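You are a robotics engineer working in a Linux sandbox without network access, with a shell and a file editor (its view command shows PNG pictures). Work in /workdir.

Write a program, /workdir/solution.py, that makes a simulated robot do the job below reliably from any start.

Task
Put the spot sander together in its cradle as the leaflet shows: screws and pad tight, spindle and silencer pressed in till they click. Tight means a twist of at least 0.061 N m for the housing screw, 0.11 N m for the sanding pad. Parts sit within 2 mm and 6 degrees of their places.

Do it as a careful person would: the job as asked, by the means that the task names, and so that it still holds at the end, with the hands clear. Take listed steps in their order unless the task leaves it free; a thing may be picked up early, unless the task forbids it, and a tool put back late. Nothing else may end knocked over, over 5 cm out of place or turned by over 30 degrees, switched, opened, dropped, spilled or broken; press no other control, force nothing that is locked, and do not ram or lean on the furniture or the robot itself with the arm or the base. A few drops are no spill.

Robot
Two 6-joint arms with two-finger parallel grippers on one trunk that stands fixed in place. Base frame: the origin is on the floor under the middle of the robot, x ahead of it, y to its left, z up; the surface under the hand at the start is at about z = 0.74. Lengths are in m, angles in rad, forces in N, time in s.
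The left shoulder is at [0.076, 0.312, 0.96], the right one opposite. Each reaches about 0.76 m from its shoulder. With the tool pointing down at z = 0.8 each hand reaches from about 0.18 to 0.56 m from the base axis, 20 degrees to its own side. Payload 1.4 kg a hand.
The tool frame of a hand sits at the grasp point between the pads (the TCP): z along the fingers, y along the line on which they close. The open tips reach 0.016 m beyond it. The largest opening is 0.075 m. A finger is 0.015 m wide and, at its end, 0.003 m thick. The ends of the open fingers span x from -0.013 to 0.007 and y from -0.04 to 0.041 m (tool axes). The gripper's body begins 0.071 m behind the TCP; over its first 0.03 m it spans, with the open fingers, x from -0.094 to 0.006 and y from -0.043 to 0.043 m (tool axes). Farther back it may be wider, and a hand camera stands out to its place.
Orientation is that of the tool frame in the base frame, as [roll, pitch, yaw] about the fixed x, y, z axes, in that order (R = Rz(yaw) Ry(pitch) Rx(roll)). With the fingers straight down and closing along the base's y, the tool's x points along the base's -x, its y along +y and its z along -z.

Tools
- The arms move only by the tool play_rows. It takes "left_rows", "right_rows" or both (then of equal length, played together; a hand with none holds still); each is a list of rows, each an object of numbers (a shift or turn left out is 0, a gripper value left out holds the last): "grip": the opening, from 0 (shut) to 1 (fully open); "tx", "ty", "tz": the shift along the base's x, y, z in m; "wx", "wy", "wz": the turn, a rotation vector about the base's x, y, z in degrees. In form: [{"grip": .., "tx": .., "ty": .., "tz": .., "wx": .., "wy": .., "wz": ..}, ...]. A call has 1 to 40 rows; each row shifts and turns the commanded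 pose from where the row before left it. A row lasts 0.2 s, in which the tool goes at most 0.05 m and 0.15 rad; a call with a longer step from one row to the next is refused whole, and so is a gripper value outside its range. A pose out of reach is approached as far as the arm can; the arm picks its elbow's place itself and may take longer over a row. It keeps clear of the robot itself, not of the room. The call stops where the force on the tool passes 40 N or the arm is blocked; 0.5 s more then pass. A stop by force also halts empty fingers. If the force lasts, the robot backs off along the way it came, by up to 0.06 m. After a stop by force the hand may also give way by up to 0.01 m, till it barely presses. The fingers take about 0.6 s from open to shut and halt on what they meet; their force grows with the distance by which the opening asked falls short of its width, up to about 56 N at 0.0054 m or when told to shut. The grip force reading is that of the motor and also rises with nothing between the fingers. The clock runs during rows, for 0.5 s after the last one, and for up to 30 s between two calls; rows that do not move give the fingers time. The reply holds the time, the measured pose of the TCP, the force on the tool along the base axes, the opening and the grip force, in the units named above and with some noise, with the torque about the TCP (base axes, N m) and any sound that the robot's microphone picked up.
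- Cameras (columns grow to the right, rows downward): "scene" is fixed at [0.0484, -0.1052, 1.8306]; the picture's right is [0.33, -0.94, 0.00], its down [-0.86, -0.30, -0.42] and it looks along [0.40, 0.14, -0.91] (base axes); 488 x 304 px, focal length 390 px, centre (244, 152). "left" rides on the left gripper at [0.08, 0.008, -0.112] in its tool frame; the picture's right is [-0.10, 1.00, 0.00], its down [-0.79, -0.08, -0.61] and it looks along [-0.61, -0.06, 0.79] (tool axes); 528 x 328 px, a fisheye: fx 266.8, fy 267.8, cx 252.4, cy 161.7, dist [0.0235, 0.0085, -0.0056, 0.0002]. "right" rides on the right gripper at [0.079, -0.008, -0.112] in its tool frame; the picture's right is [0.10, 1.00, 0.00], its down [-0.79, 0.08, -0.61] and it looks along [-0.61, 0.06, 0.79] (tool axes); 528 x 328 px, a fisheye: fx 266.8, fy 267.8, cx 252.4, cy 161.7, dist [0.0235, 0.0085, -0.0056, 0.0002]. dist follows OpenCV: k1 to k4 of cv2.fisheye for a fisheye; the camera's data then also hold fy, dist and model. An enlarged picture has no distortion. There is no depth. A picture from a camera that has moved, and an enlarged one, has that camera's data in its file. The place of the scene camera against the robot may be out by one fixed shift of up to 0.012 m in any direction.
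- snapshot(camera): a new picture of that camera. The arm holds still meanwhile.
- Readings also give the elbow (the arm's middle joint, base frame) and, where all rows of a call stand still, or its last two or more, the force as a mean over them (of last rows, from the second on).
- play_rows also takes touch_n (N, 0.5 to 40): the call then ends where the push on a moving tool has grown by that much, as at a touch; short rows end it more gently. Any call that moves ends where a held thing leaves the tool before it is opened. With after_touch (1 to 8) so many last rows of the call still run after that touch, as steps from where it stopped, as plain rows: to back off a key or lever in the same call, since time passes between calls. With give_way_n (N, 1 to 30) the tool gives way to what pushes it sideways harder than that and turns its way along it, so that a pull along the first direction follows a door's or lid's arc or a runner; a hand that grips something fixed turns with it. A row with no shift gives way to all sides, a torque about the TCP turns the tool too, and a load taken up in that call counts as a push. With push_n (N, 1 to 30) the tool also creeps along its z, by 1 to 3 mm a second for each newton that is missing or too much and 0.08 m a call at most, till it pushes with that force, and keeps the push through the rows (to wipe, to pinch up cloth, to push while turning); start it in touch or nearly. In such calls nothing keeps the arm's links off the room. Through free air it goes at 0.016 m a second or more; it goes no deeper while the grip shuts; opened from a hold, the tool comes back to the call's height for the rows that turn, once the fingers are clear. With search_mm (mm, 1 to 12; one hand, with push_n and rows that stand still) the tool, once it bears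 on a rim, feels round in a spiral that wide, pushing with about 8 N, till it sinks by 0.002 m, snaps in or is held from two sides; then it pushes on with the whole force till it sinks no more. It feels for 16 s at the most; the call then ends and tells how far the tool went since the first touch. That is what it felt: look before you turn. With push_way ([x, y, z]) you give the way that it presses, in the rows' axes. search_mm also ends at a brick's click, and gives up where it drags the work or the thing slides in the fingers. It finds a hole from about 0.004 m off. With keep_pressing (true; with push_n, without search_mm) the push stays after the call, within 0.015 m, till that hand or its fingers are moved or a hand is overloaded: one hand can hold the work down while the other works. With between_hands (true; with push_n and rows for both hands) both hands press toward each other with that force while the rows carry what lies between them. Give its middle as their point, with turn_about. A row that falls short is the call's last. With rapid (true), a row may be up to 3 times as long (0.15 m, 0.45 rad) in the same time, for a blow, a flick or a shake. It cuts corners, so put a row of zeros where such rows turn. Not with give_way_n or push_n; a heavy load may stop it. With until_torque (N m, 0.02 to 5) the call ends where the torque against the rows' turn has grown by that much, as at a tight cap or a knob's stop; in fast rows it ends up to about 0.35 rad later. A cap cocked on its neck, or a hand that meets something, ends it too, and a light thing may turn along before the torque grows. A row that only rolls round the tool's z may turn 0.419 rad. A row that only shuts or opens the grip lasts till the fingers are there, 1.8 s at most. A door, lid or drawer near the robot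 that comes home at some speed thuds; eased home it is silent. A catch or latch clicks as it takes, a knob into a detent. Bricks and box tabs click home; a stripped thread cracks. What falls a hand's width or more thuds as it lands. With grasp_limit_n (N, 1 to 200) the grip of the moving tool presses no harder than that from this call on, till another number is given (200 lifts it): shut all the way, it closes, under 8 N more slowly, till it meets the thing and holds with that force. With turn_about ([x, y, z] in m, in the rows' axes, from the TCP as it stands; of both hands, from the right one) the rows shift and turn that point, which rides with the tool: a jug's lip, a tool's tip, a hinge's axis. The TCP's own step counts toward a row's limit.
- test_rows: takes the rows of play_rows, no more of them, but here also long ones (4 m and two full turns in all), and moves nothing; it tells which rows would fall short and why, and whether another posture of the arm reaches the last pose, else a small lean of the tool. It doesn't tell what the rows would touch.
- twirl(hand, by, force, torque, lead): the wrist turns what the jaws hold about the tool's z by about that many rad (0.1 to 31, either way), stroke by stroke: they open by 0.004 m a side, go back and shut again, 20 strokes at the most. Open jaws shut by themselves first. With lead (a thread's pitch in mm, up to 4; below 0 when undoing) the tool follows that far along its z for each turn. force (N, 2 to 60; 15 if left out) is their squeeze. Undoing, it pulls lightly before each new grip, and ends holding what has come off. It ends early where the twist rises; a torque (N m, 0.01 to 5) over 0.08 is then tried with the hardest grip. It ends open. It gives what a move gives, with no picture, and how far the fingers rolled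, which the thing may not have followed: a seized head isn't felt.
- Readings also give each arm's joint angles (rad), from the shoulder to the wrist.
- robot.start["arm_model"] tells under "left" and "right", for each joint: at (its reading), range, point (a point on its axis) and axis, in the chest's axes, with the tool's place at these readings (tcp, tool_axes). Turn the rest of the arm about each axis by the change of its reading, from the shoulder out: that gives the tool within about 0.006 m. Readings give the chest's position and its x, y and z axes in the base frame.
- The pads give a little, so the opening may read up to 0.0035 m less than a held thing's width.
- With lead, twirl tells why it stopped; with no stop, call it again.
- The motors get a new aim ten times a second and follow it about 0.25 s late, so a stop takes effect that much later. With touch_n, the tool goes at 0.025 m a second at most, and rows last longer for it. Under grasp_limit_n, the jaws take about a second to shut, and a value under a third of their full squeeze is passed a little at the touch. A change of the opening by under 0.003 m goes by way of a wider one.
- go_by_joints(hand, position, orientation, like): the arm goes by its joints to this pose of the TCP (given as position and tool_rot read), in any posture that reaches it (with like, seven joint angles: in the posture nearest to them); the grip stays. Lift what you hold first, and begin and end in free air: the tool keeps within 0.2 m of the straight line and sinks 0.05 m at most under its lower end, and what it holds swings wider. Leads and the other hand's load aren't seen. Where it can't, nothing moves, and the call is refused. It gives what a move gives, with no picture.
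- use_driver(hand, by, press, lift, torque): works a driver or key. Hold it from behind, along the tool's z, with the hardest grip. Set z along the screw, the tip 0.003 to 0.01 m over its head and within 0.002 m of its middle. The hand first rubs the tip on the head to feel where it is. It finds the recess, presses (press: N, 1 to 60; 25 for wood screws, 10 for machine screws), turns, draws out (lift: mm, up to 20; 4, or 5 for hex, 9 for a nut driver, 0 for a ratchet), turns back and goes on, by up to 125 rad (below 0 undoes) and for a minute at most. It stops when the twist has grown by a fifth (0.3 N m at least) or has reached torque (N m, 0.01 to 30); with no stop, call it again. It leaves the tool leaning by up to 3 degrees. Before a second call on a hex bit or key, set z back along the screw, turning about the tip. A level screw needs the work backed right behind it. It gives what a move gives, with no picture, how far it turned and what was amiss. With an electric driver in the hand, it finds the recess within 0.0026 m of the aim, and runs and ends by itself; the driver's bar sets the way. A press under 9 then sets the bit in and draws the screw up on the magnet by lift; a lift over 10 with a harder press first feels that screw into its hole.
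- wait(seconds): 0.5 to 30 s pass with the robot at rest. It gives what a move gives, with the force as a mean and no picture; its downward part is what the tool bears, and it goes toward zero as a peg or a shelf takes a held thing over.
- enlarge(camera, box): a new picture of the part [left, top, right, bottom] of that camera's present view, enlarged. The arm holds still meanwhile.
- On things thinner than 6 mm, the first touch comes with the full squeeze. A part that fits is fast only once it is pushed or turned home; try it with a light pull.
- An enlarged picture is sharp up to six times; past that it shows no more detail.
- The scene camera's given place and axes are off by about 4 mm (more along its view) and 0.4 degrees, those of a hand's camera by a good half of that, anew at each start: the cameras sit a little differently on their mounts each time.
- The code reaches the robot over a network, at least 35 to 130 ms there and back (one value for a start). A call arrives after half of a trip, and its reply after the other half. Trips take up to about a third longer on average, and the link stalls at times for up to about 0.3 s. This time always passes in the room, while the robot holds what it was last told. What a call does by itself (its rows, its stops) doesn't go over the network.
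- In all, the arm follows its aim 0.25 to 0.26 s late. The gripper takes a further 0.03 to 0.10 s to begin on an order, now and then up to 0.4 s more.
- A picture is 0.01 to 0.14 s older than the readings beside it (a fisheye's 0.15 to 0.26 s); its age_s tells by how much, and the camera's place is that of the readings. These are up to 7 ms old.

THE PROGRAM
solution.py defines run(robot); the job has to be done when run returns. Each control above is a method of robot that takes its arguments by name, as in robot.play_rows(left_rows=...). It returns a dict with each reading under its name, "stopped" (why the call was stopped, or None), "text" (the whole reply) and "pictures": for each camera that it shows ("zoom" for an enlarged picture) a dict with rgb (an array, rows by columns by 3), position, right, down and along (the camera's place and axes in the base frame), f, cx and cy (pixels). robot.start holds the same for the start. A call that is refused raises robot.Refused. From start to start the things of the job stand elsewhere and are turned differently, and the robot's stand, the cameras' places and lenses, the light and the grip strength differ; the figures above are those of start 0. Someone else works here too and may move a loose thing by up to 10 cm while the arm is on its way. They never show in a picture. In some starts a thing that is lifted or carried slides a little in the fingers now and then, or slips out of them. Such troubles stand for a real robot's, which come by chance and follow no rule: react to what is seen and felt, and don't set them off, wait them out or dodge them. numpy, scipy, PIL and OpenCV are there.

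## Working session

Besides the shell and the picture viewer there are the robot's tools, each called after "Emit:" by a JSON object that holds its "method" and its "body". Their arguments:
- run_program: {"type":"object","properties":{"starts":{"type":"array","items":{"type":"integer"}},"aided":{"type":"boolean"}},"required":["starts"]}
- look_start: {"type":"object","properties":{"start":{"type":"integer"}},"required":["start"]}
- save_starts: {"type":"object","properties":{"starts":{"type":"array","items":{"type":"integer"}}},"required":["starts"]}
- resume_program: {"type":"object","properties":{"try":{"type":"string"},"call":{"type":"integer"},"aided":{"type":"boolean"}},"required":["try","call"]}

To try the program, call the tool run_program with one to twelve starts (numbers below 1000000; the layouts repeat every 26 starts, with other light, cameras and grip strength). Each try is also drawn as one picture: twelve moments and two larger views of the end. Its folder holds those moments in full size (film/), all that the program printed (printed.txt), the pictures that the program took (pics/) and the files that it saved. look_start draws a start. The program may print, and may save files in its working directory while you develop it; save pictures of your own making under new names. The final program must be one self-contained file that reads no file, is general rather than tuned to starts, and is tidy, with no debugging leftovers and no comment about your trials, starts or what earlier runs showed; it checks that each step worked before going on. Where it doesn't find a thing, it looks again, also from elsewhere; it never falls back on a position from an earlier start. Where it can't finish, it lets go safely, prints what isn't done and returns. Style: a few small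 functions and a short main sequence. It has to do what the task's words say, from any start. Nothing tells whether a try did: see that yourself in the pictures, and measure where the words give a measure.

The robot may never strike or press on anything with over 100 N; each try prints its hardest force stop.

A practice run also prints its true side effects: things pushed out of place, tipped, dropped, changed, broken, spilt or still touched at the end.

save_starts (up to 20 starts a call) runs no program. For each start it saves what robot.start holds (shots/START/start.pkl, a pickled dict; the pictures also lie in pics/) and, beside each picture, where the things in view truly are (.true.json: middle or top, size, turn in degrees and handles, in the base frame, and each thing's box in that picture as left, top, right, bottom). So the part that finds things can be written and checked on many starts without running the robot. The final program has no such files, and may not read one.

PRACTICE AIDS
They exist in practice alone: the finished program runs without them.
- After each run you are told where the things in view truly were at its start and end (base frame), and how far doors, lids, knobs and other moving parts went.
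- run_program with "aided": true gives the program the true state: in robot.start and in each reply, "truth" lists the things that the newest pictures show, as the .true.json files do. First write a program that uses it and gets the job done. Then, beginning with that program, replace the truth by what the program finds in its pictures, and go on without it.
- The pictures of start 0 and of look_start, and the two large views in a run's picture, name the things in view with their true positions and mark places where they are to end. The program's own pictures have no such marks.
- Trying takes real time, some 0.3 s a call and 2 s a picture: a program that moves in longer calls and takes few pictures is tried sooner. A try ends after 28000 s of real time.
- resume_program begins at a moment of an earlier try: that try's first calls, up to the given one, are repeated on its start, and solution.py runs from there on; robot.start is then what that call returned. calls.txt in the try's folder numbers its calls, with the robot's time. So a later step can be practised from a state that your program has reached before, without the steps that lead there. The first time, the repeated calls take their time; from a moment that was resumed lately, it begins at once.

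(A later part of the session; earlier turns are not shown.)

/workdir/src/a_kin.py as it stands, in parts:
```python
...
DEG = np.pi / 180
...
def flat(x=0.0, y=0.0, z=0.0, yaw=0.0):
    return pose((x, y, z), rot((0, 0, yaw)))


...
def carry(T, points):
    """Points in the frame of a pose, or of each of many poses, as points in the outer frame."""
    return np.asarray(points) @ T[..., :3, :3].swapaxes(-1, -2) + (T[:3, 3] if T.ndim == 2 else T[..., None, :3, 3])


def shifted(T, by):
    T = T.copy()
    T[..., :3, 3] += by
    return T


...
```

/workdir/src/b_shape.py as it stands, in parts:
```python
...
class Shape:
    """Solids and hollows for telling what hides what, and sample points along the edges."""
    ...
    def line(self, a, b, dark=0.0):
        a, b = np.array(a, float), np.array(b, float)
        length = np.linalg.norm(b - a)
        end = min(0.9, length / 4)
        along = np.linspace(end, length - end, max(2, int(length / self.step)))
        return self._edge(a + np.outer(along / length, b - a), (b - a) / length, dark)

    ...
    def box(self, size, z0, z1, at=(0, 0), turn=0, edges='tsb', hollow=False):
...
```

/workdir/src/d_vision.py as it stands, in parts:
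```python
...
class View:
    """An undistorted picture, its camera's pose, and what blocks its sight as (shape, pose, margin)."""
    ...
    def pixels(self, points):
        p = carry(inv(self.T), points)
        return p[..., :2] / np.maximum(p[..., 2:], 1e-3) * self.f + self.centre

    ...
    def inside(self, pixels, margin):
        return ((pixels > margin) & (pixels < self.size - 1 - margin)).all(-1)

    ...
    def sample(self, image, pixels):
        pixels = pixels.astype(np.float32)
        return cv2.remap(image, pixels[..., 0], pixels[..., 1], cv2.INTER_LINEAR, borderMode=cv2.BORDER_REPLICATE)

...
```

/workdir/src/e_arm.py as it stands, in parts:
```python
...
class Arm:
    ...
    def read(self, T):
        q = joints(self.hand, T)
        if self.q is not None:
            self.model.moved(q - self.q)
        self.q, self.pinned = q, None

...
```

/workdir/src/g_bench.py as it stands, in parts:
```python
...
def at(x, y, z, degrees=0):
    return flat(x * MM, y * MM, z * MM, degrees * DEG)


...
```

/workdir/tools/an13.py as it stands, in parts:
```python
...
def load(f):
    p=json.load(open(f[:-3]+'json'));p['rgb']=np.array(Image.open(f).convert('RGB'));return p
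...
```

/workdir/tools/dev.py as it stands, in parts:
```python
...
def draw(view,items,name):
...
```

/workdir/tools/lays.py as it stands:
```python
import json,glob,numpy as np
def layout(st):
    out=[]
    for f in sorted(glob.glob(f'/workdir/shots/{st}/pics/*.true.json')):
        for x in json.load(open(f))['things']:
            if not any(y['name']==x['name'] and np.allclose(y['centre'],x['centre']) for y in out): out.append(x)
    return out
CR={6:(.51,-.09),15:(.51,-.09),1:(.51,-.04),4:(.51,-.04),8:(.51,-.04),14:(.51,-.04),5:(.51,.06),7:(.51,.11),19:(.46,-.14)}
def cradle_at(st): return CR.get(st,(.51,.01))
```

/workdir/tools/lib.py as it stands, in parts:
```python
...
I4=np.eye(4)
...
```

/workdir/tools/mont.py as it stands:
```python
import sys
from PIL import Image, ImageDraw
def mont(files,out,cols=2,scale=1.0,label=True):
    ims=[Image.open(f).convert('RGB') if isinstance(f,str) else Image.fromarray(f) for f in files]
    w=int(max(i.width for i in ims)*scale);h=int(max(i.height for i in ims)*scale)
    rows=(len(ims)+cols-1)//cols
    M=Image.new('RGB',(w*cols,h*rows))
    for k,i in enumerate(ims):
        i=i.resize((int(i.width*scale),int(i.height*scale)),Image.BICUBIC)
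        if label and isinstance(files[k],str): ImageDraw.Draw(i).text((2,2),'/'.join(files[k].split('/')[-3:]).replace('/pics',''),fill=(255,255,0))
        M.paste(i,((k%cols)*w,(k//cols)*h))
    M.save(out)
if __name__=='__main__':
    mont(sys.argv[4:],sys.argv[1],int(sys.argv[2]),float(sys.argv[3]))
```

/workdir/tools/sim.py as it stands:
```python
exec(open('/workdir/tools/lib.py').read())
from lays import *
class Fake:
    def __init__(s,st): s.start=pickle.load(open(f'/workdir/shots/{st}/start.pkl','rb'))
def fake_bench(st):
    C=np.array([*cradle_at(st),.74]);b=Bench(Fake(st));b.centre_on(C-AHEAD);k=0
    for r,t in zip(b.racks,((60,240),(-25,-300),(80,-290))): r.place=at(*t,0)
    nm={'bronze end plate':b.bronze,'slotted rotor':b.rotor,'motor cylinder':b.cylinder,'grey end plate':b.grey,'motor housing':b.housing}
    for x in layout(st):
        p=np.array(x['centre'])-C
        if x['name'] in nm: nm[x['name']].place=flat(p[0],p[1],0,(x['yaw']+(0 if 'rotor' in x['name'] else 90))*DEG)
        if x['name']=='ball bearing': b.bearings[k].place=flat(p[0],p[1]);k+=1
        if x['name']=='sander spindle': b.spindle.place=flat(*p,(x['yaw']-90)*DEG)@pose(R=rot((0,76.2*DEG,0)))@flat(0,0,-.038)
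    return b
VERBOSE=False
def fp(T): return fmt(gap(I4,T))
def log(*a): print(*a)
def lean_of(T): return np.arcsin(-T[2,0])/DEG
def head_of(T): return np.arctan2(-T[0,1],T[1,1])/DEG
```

```bash
cd /workdir; cat runs/021_start0/log.txt | cut -c1-200; for s in 2 5 7 11 15 16 19; do echo "-- $s"; grep -h "cradle\|ERRORS\|END\|STOP\|see" runs/021_start$s/log.txt | cut -c1-260; grep found runs/021_start$s/log.txt | awk '{printf "%s:%s:%s ", $3,$4,($5+0>0?$5:$6)}'; echo; done
```

```text
0 ===== 0 finding the parts
1    see CRADLE 0.4 918 [-2.6 -1.3 0.3 -0.0 0.2 -5.4]
1    see CRADLE 0.37 904 [-0.3 -3.1 -0.1 -0.3 0.4 4.4]
1    see CRADLE 0.37 911 [3.8 1.0 -0.7 0.3 1.0 1.3]
1 cradle 0.83 [13.9 11.8 0.0 0.0 0.0 0.2]
16    found 0 first bearing 0.84 [-186.0 159.3 0.0 0.0 0.0 0.0]
16    found 0 bronze plate 0.74 [4.2 96.6 0.0 0.0 0.0 -60.2]
21    found 1 vane rack 0.91 [59.8 239.8 -0.0 0.0 0.0 0.2]
21    found 1 rotor 0.84 [76.8 73.7 0.0 0.0 0.0 2.0]
21    found 1 cylinder 0.65 [160.8 247.9 0.0 0.0 0.0 -18.4]
27    found 2 grey plate 0.92 [-127.6 -249.0 0.0 0.0 0.0 94.5]
27    found 2 spindle 0.88 [-189.7 -140.0 4.9 -20.8 74.2 26.5]
32    found 3 pad rack 0.96 [80.5 -290.3 0.0 0.0 0.0 -0.1]
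32    found 3 screw rack 0.86 [-24.8 -300.3 -0.0 0.0 0.0 -0.0]
32    found 3 housing 0.85 [68.6 -478.1 0.0 0.0 0.0 103.8]
32    found 3 second bearing 0.74 [52.2 -160.9 0.0 0.0 0.0 0.2]
42 ERRORS first 0,1,0 | bronz -2,1,1 | rotor -1,0,0 | cylin -1,0,0 | grey  -0,-0,0 | secon -0,-0,0 | housi -1,1,0 | spind -1,-1,-8 | vaneR 0,0,0 | screR -0,0,-0 | pad R -0,0,-0
42 == saved 0 parts real 184 sim 78.6
45 END real 190 cpu 37 sim 86.8
-- 2
1    see CRADLE 0.44 794 [4.3 5.9 -0.2 -1.6 -0.5 4.3]
1    see CRADLE 0.46 788 [9.0 -0.5 3.6 -1.7 -0.8 4.2]
1    see CRADLE 0.44 806 [6.7 -8.0 6.0 -0.3 -1.1 -0.2]
1 cradle 0.84 [10.1 14.7 -0.0 0.0 0.0 -0.4]
42 ERRORS first -0,1,0 | bronz -2,3,-0 | rotor -1,1,-1 | cylin -1,-0,-0 | grey  -1,-1,0 | secon -0,0,0 | housi 0,0,-0 | spind 1,0,-5 | vaneR 0,0,0 | screR 0,0,-0 | pad R -0,0,-0
45 END real 205 cpu 40 sim 93.4
0:rotor:0.82 0:cylinder:0.81 0:bronze:0.8 0:first:0.77 0:second:0.74 1:vane:0.91 2:housing:0.9 3:pad:0.96 3:screw:0.85 3:spindle:0.84 3:grey:0.81 
-- 5
1    see CRADLE 0.51 772 [-7.0 10.2 -3.6 -1.3 0.2 0.7]
1    see CRADLE 0.59 776 [1.7 -12.7 6.0 -0.0 -0.9 0.0]
1 cradle 0.82 [14.3 64.7 -0.0 0.0 0.0 0.4]
42 ERRORS first -0,-1,0 | bronz -1,-1,0 | rotor -1,1,-0 | cylin 0,-1,2 | grey  -0,2,2 | secon -1,0,0 | housi -1,0,0 | spind 0,-0,-3 | vaneR 0,-0,0 | screR -0,0,-0 | pad R -0,0,-0
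45 END real 199 cpu 36 sim 88.5
0:grey:0.78 0:cylinder:0.73 0:first:0.69 1:vane:0.86 1:rotor:0.75 1:bronze:0.71 2:second:0.76 2:spindle:0.7 3:pad:0.93 3:housing:0.89 3:screw:0.87 
-- 7
1    see CRADLE 0.44 800 [11.3 -11.0 5.1 0.2 0.0 2.5]
1    see CRADLE 0.48 759 [-4.2 11.9 -5.5 2.3 -0.2 -5.2]
1    see CRADLE 0.45 781 [7.7 9.0 -2.5 -0.2 -0.3 1.8]
1 cradle 0.87 [13.7 115.0 -0.0 0.0 0.0 -0.1]
42 ERRORS first -1,-1,0 | bronz -1,0,0 | rotor 1,0,-1 | cylin -1,2,-2 | grey  -0,2,-1 | secon -1,-1,0 | housi 1,0,0 | spind -1,1,4 | vaneR 1,-0,-0 | screR 0,0,-0 | pad R -1,0,0
45 END real 170 cpu 28 sim 80.0
0:bronze:0.92 0:rotor:0.86 0:grey:0.79 0:cylinder:0.75 0:first:0.65 1:vane:0.87 1:spindle:0.75 2:housing:0.9 3:pad:0.9 3:screw:0.87 3:second:0.66 
-- 11
1    see CRADLE 0.44 896 [0.8 -1.6 0.2 0.6 0.1 -0.2]
1    see CRADLE 0.41 883 [6.3 -7.5 0.2 -0.2 1.9 -0.2]
1    see CRADLE 0.36 881 [4.2 -3.7 -0.9 0.2 2.7 1.1]
1 cradle 0.84 [18.6 14.3 0.0 0.0 0.0 0.2]
42 ERRORS first 0,0,0 | bronz -1,2,-1 | rotor 0,-0,-0 | cylin -3,0,-2 | grey  -2,1,-1 | secon -1,0,0 | housi 1,1,-0 | spind -3,1,6 | vaneR -1,0,0 | screR -0,0,-0 | pad R -0,0,-0
45 END real 220 cpu 43 sim 96.8
0:rotor:0.82 0:bronze:0.81 0:first:0.8 0:second:0.7 1:vane:0.91 1:grey:0.71 2:housing:0.88 3:pad:0.96 3:screw:0.85 3:spindle:0.56 3:cylinder:0.53 
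-- 15
1    see CRADLE 0.44 616 [0.4 2.6 -0.3 -0.0 -0.6 -0.3]
1    see CRADLE 0.41 935 [3.2 -1.2 -1.2 -0.4 0.2 -3.1]
1    see CRADLE 0.38 935 [0.4 1.7 -0.3 0.2 -0.3 -0.6]
1 cradle 0.81 [1.2 -93.0 0.0 0.0 0.0 -0.0]
42 ERRORS first 0,-0,0 | bronz -2,2,-0 | rotor -1,1,-1 | cylin -0,0,1 | grey  -1,-1,0 | secon -0,1,0 | housi 1,0,-0 | spind 0,1,-6 | vaneR 0,0,0 | screR 1,-0,0 | pad R 0,0,0
45 END real 175 cpu 34 sim 84.4
0:bronze:0.8 0:rotor:0.71 1:vane:0.92 1:first:0.79 2:grey:0.93 2:housing:0.91 2:screw:0.87 2:second:0.82 2:cylinder:0.8 2:spindle:0.76 3:pad:0.96 
-- 16
1    see CRADLE 0.43 938 [1.9 -0.9 0.3 -0.2 -0.0 -0.7]
1    see CRADLE 0.44 937 [1.5 -3.5 -0.5 0.0 0.5 3.0]
1    see CRADLE 0.44 924 [1.4 -0.8 0.2 -0.0 -0.0 3.5]
1 cradle 0.85 [4.1 5.4 0.0 0.0 0.0 -0.1]
42 ERRORS first 0,1,0 | bronz -1,-1,-0 | rotor -0,-1,-0 | cylin -1,-0,-0 | grey  -0,0,-0 | secon 0,2,0 | housi 0,0,-0 | spind 0,1,31 | vaneR -0,0,0 | screR 0,0,0 | pad R -0,0,-0
45 END real 196 cpu 36 sim 86.7
0:bronze:0.78 0:first:0.75 0:second:0.65 1:vane:0.89 1:cylinder:0.79 1:rotor:0.72 2:grey:0.9 2:housing:0.88 2:spindle:0.8 2:screw:0.63 3:pad:0.97 
-- 19
1    see CRADLE 0.48 775 [3.8 -4.4 -0.3 0.4 1.3 4.5]
1    see CRADLE 0.43 761 [-1.6 -5.4 -1.4 0.1 0.5 1.5]
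1    see CRADLE 0.42 745 [5.3 -0.3 -0.6 -2.3 0.7 4.2]
1 cradle 0.86 [-36.0 -145.9 0.0 0.0 0.0 -0.0]
42 ERRORS first 0,-1,0 | bronz -0,1,-0 | rotor 1,-1,-0 | cylin 0,1,0 | grey  -1,0,-0 | secon -0,1,0 | housi -2,-0,-0 | spind -1,-0,-7 | vaneR 0,0,0 | screR -1,-1,0 | pad R -2,-1,0
45 END real 183 cpu 34 sim 84.5
0:bronze:0.93 0:rotor:0.83 1:vane:0.89 1:cylinder:0.81 1:first:0.74 2:spindle:0.87 2:housing:0.85 2:second:0.85 2:screw:0.83 2:pad:0.67 3:grey:0.89 
```

```bash
cd /workdir; ls runs/021_start16/top* runs/021_start11/top*; grep found runs/021_start16/log.txt runs/021_start11/log.txt | grep "spindle\|cylinder"; python3 tools/mont.py v/a.png 2 0.62 runs/021_start16/top0027.png runs/021_start11/top0027.png runs/021_start11/top0021.png runs/021_start2/top0032.png
```

```text
runs/021_start11/top0016.png
runs/021_start11/top0021.png
runs/021_start11/top0027.png
runs/021_start11/top0032.png
runs/021_start16/top0016.png
runs/021_start16/top0021.png
runs/021_start16/top0027.png
runs/021_start16/top0032.png
runs/021_start16/log.txt:21    found 1 cylinder 0.79 [-16.2 251.1 0.0 0.0 0.0 -82.6]
runs/021_start16/log.txt:27    found 2 spindle 0.8 [52.4 -138.1 4.9 -109.7 2.7 139.9]
runs/021_start11/log.txt:32    found 3 spindle 0.56 [-158.1 -350.5 4.9 -61.1 57.7 78.0]
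runs/021_start11/log.txt:32    found 3 cylinder 0.53 [241.0 254.8 0.0 0.0 0.0 -73.0]
```

View /workdir/v/a.png

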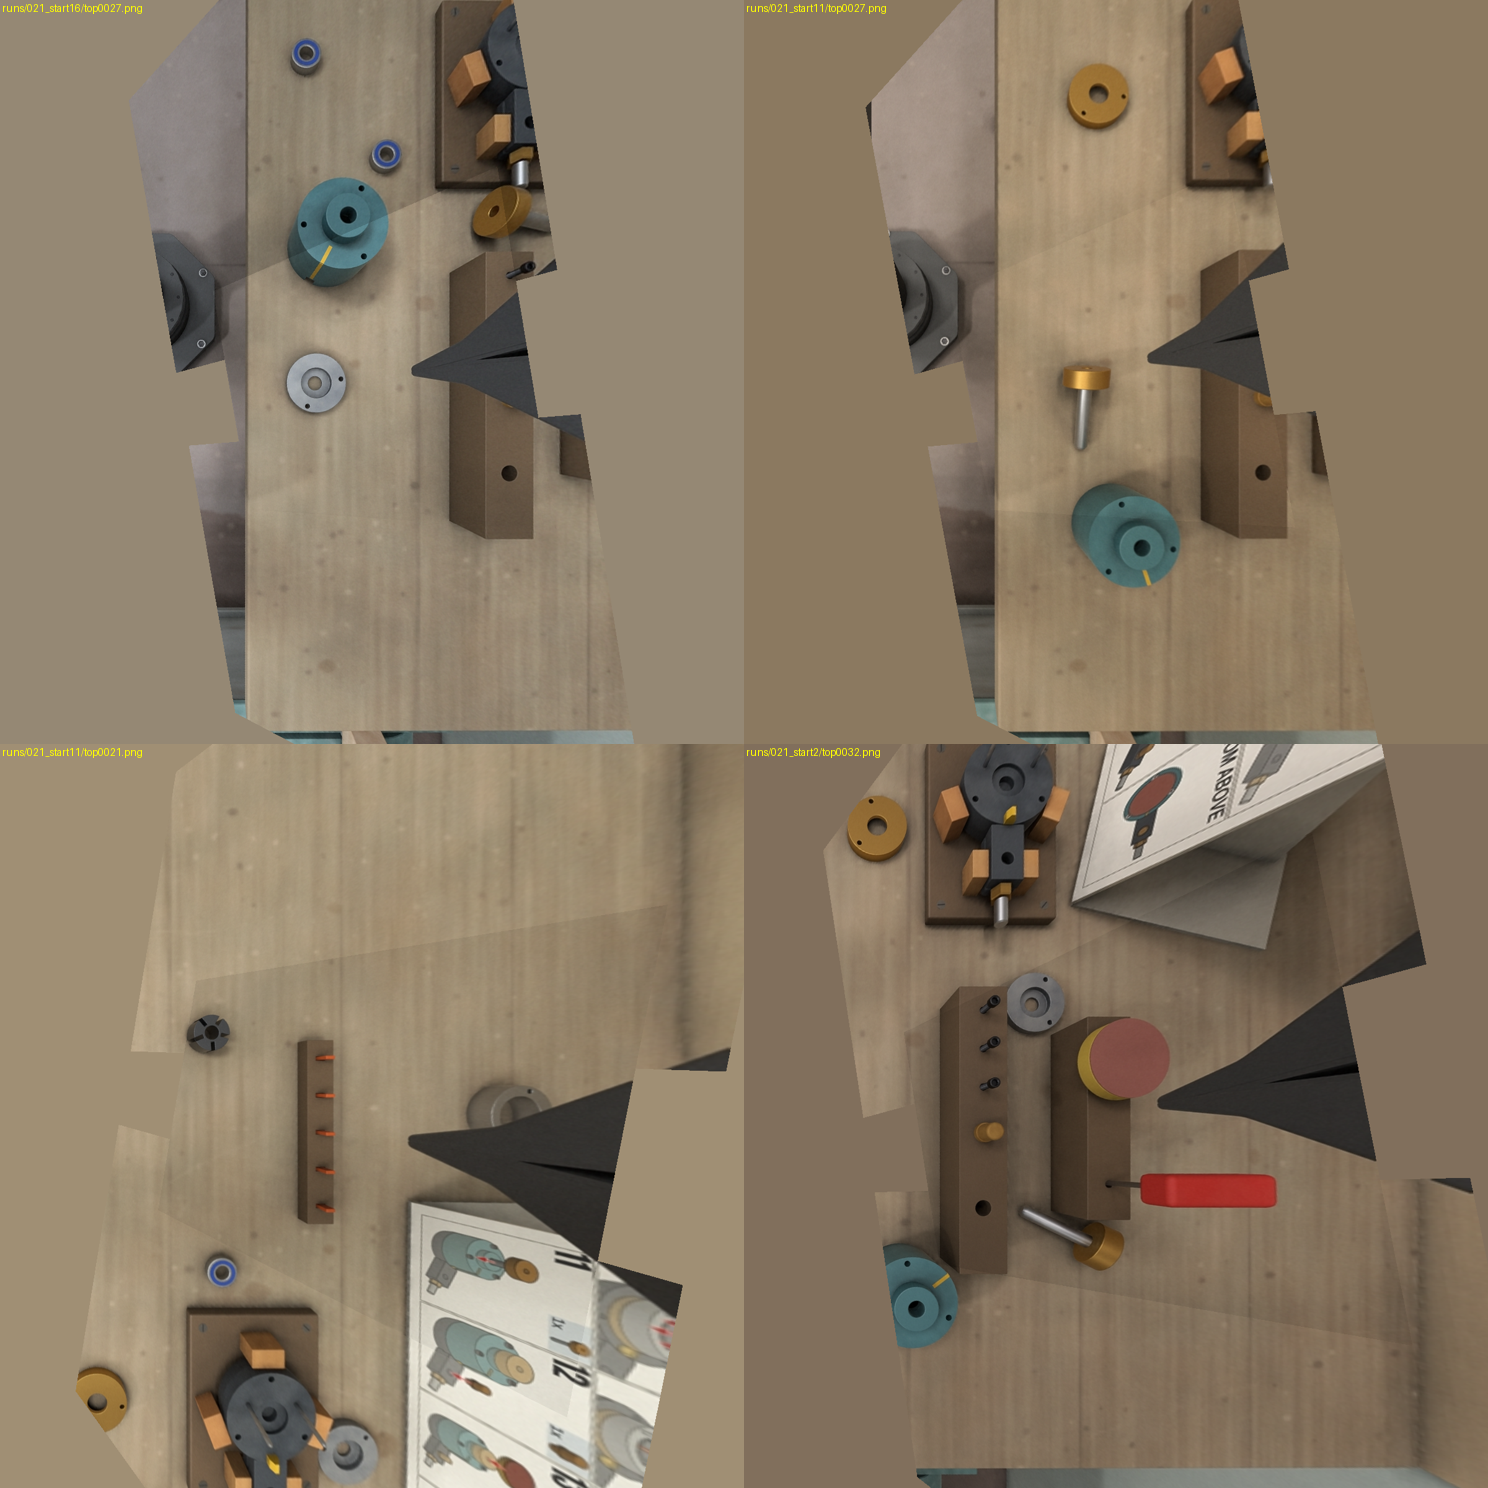

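```bash
cd /workdir; cat > tools/an14.py <<'E'
exec(open('/workdir/tools/sim.py').read())
def tops(run):
    for d in pickle.load(open(f'/workdir/runs/{run}/data.pkl','rb')):
        if d[0]=='top':
            rgb=cv2.imread(f'/workdir/runs/{run}/top{d[1]:04d}.png')[...,::-1].copy()
            yield View(dict(rgb=rgb,f=d[3],cx=d[4][0]+.5,cy=d[4][1]+.5),d[2]),d[5]
if __name__=='__main__':
    print({(x['yaw'],x['tilt'],tuple(x['size']),tuple(np.round((np.array(x['centre'][:2])-cradle_at(s))*1e3))) for s in range(20) for x in layout(s) if 'key' in x['name']})
    K=Shape().box((64,20),108,128,(0,-53))
    L=Shape(6).line((180,-290,0),(180,200,0)).line((180,-290,0),(270,-290,285)).line((270,-290,285),(350,-290,0)).line((180,200,0),(270,200,285))
    ims=[]
    for r,k in(('021_start2',3),('021_start7',3),('021_start2',1)):
        v,m=list(tops(r))[k]
        ims.append(draw(v,[([(K,I4)],at(80,-290,0)),([(L,I4)],I4)])[0:900,300:1200])
    cv2.imwrite('v/a.png',cv2.resize(np.hstack(ims),None,fx=.6,fy=.6,interpolation=cv2.INTER_AREA)[...,::-1])
E
python3 tools/an14.py
```

```text
{(-90.0, 2, (0.02, 0.064, 0.122), (np.float64(79.0), np.float64(-343.0)))}/workdir/src/b_shape.py:24: RuntimeWarning: invalid value encountered in add
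  return (self.low + self.high) / 2
```

View /workdir/v/a.png

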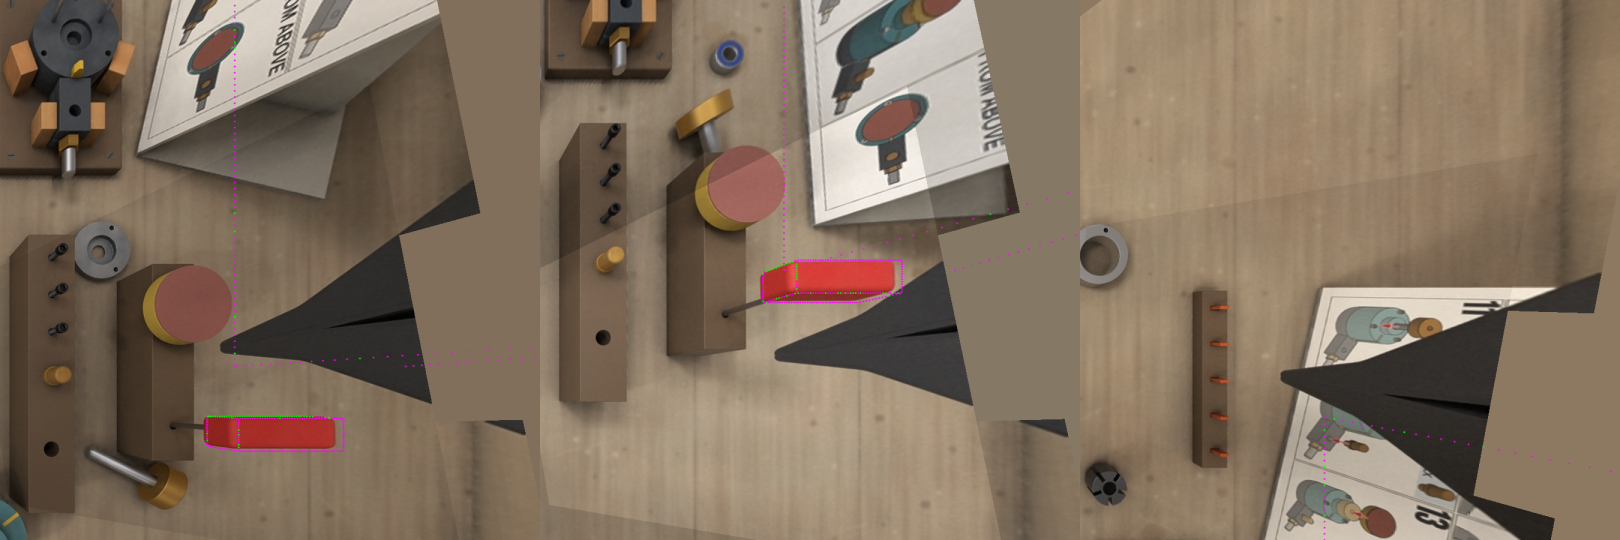

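```bash
cd /workdir; python3 tools/mont.py v/a.png 4 0.85 $(for s in $(seq 0 19); do echo shots/$s/pics/000_scene.png; done)
```

```text
(no output)
```

View /workdir/v/a.png

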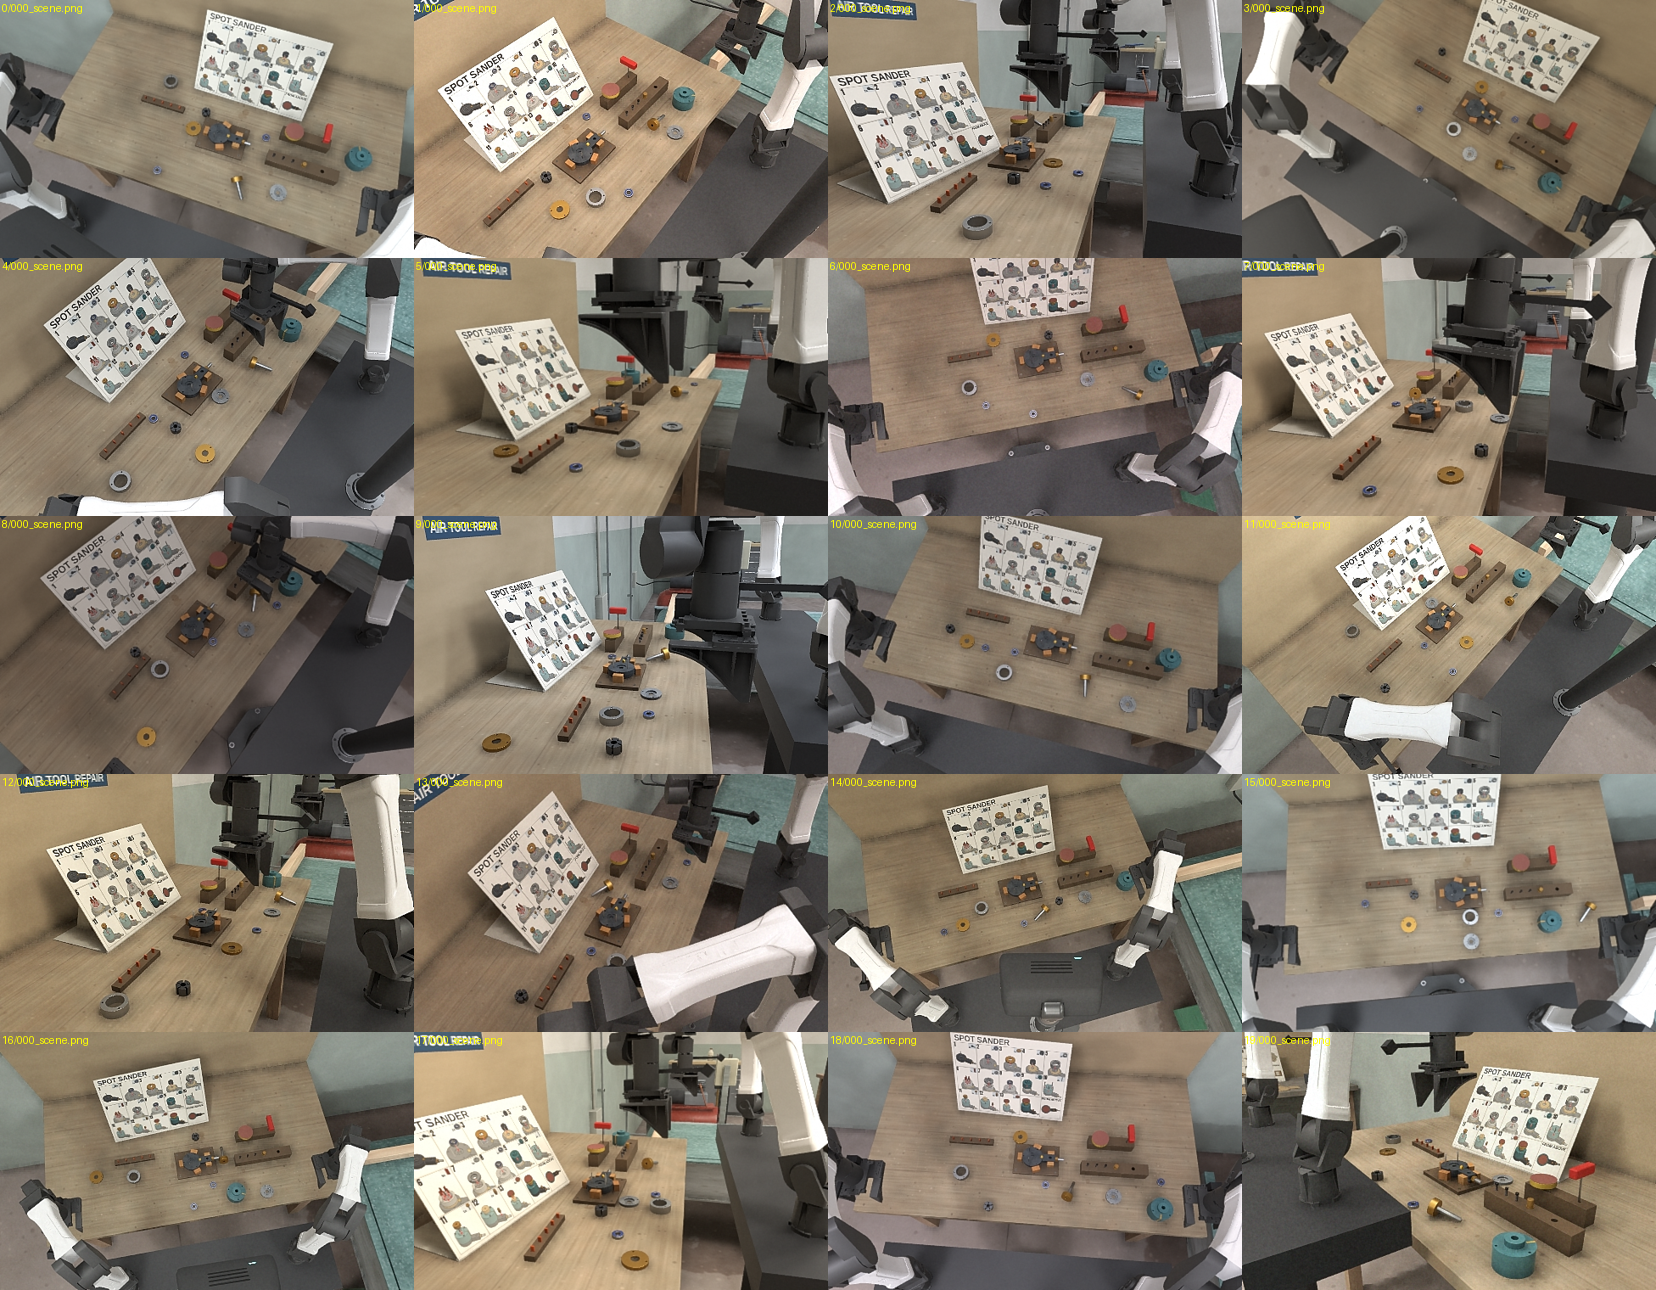

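```bash
cd /workdir; cat > tools/an15.py <<'E'
exec(open('/workdir/tools/sim.py').read())
from scipy.optimize import least_squares
C={0:[(207,10),(333,42),(302,120),(195,90)],1:[(438,106),(554,18),(592,114),(500,172)],12:[(47,854),(143,823),(181,897),(108,952)],16:[(93,1081),(200,1059),(209,1120),(117,1142)],19:[(1485,1067),(1598,1077),(1564,1182),(1451,1142)],9:[(485,590),(563,570),(602,651),(545,690)]}
V={}
for s in C:
    v=View(Fake(s).start['pictures']['scene']);v.T=shifted(v.T,-np.array([*cradle_at(s),.74]));V[s]=v
def corners(W,H,t): return np.array([(H*np.sin(t),W/2,H*np.cos(t)),(H*np.sin(t),-W/2,H*np.cos(t)),(0,-W/2,0),(0,W/2,0)])
def res(p):
    return np.concatenate([(V[s].pixels(carry(flat(p[3+3*i],p[4+3*i],0,p[5+3*i]),corners(*p[:3])))-(np.array(C[s])-[414*(s%4),258*(s//4)])/.85).ravel() for i,s in enumerate(C)])
r=least_squares(res,np.r_[.37,.27,.4,[.15,0,0]*len(C)]);print(r.x[:3]*[1e3,1e3,1/DEG],r.x[3:].reshape(-1,3)*[1e3,1e3,1/DEG],r.fun.std())
E
python3 tools/an15.py
```

```text
[411.75 299.67  29.21] [[169.97 -57.47   0.91]
 [121.53  24.86  -2.09]
 [175.4    6.08  -0.33]
 [168.34  97.36   4.2 ]
 [204.87  16.24  10.61]
 [147.96 -69.91  -8.03]] 3.5908920276828784
```

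```bash
cd /workdir; cat > tools/an15.py <<'E'
exec(open('/workdir/tools/sim.py').read())
from scipy.optimize import minimize
def frame(W,H,t,inset):
    s=np.linspace(0,1,24,endpoint=False)[:,None];c=np.array([(inset,-W/2+inset),(inset,W/2-inset),(H-inset,W/2-inset),(H-inset,-W/2+inset)])
    p=np.vstack([a+(b-a)*s for a,b in zip(c,np.roll(c,-1,0))])
    return np.c_[p[:,0]*np.sin(t),p[:,1],p[:,0]*np.cos(t)]
ims=[]
for s in range(20):
    v=View(Fake(s).start['pictures']['scene']);v.T=shifted(v.T,-np.array([*cradle_at(s),.74]))
    white=cv2.GaussianBlur(np.log(v.rgb.min(2)+25.).astype(np.float32),(0,0),.8)
    def score(T,W,H,t,m):
        a,b=[v.pixels(carry(T,frame(W,H,t,k*m))) for k in(1,-1)]
        return (np.clip(v.sample(white,a.reshape(-1,96,2))-v.sample(white,b.reshape(-1,96,2)),-.4,.4)*v.inside(b.reshape(-1,96,2),0)).mean(1)
    best=(-9,)
    G=np.array([(x,y,a) for x in np.arange(.05,.3,.012) for y in np.arange(-.15,.2,.012) for a in np.arange(-20,21,3)*DEG]);T=np.array([flat(x,y,0,a) for x,y,a in G])
    for k in(.85,.92,1,1.08):
      for t in (22,30):
        sc=score(T,.41*k,.3*k,t*DEG,.008);best=max(best,(sc.max(),*G[sc.argmax()],.41*k,.3*k,t*DEG))
    p=np.array(best[1:])
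    for m in(.008,.005,.004):
        r=minimize(lambda p:-score(flat(p[0],p[1],0,p[2]),*p[3:],m)[0],p,method='Nelder-Mead',options=dict(initial_simplex=np.vstack([p,p+np.diag([.008,.008,.04,.015,.015,.05])])));p=r.x
    print(s,'%.2f %.2f'%(best[0],-r.fun),(p*[1e3,1e3,1/DEG,1e3,1e3,1/DEG]).round())
    im=v.rgb.copy()
    for u in v.pixels(carry(flat(p[0],p[1],0,p[2]),frame(*p[3:],0))): cv2.circle(im,tuple(u.round().astype(int).tolist()),1,(255,0,255),-1)
    ims.append(cv2.resize(im,None,fx=.6,fy=.6,interpolation=cv2.INTER_AREA))
cv2.imwrite('v/a.png',np.vstack([np.hstack(ims[i:i+5]) for i in range(0,20,5)])[...,::-1])
E
time python3 tools/an15.py
```

```text
0 0.32 0.40 [168. -56.  -1. 424. 302.  31.]
1 0.33 0.40 [148.  -2.  -1. 419. 302.  30.]
2 0.35 0.39 [129. 120. -14. 418. 304.  29.]
3 0.30 0.36 [179. -64.   5. 420. 298.  33.]
4 0.28 0.36 [198. -28.   4. 424. 307.  29.]
5 0.38 0.37 [167. -13.   1. 426. 306.  30.]
6 0.24 0.25 [168.   7.  -3. 338. 246.  33.]
7 0.35 0.38 [196. -35.   2. 408. 302.  30.]
8 0.31 0.34 [161.  11.  -6. 423. 297.  32.]
9 0.28 0.35 [151. -87.  -7. 423. 303.  30.]
10 0.33 0.37 [163.  96.  -4. 421. 297.  32.]
11 0.28 0.36 [160. -36.  -1. 424. 303.  30.]
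12 0.32 0.39 [179.  -0.  -0. 419. 302.  30.]
13 0.34 0.40 [157. -37.   1. 424. 302.  30.]
14 0.29 0.34 [139.  -2.   2. 424. 284.  28.]
15 0.29 0.32 [178.  42.  -3. 419. 281.  28.]
16 0.35 0.40 [167. 100.   4. 422. 299.  32.]
17 0.33 0.33 [160. 158. -11. 417. 304.  30.]
18 0.32 0.39 [180. 110.  -3. 424. 297.  32.]
19 0.33 0.38 [193.  21.   8. 426. 308.  30.]
real	0m19.832s
user	0m17.770s
sys	0m2.554s
```

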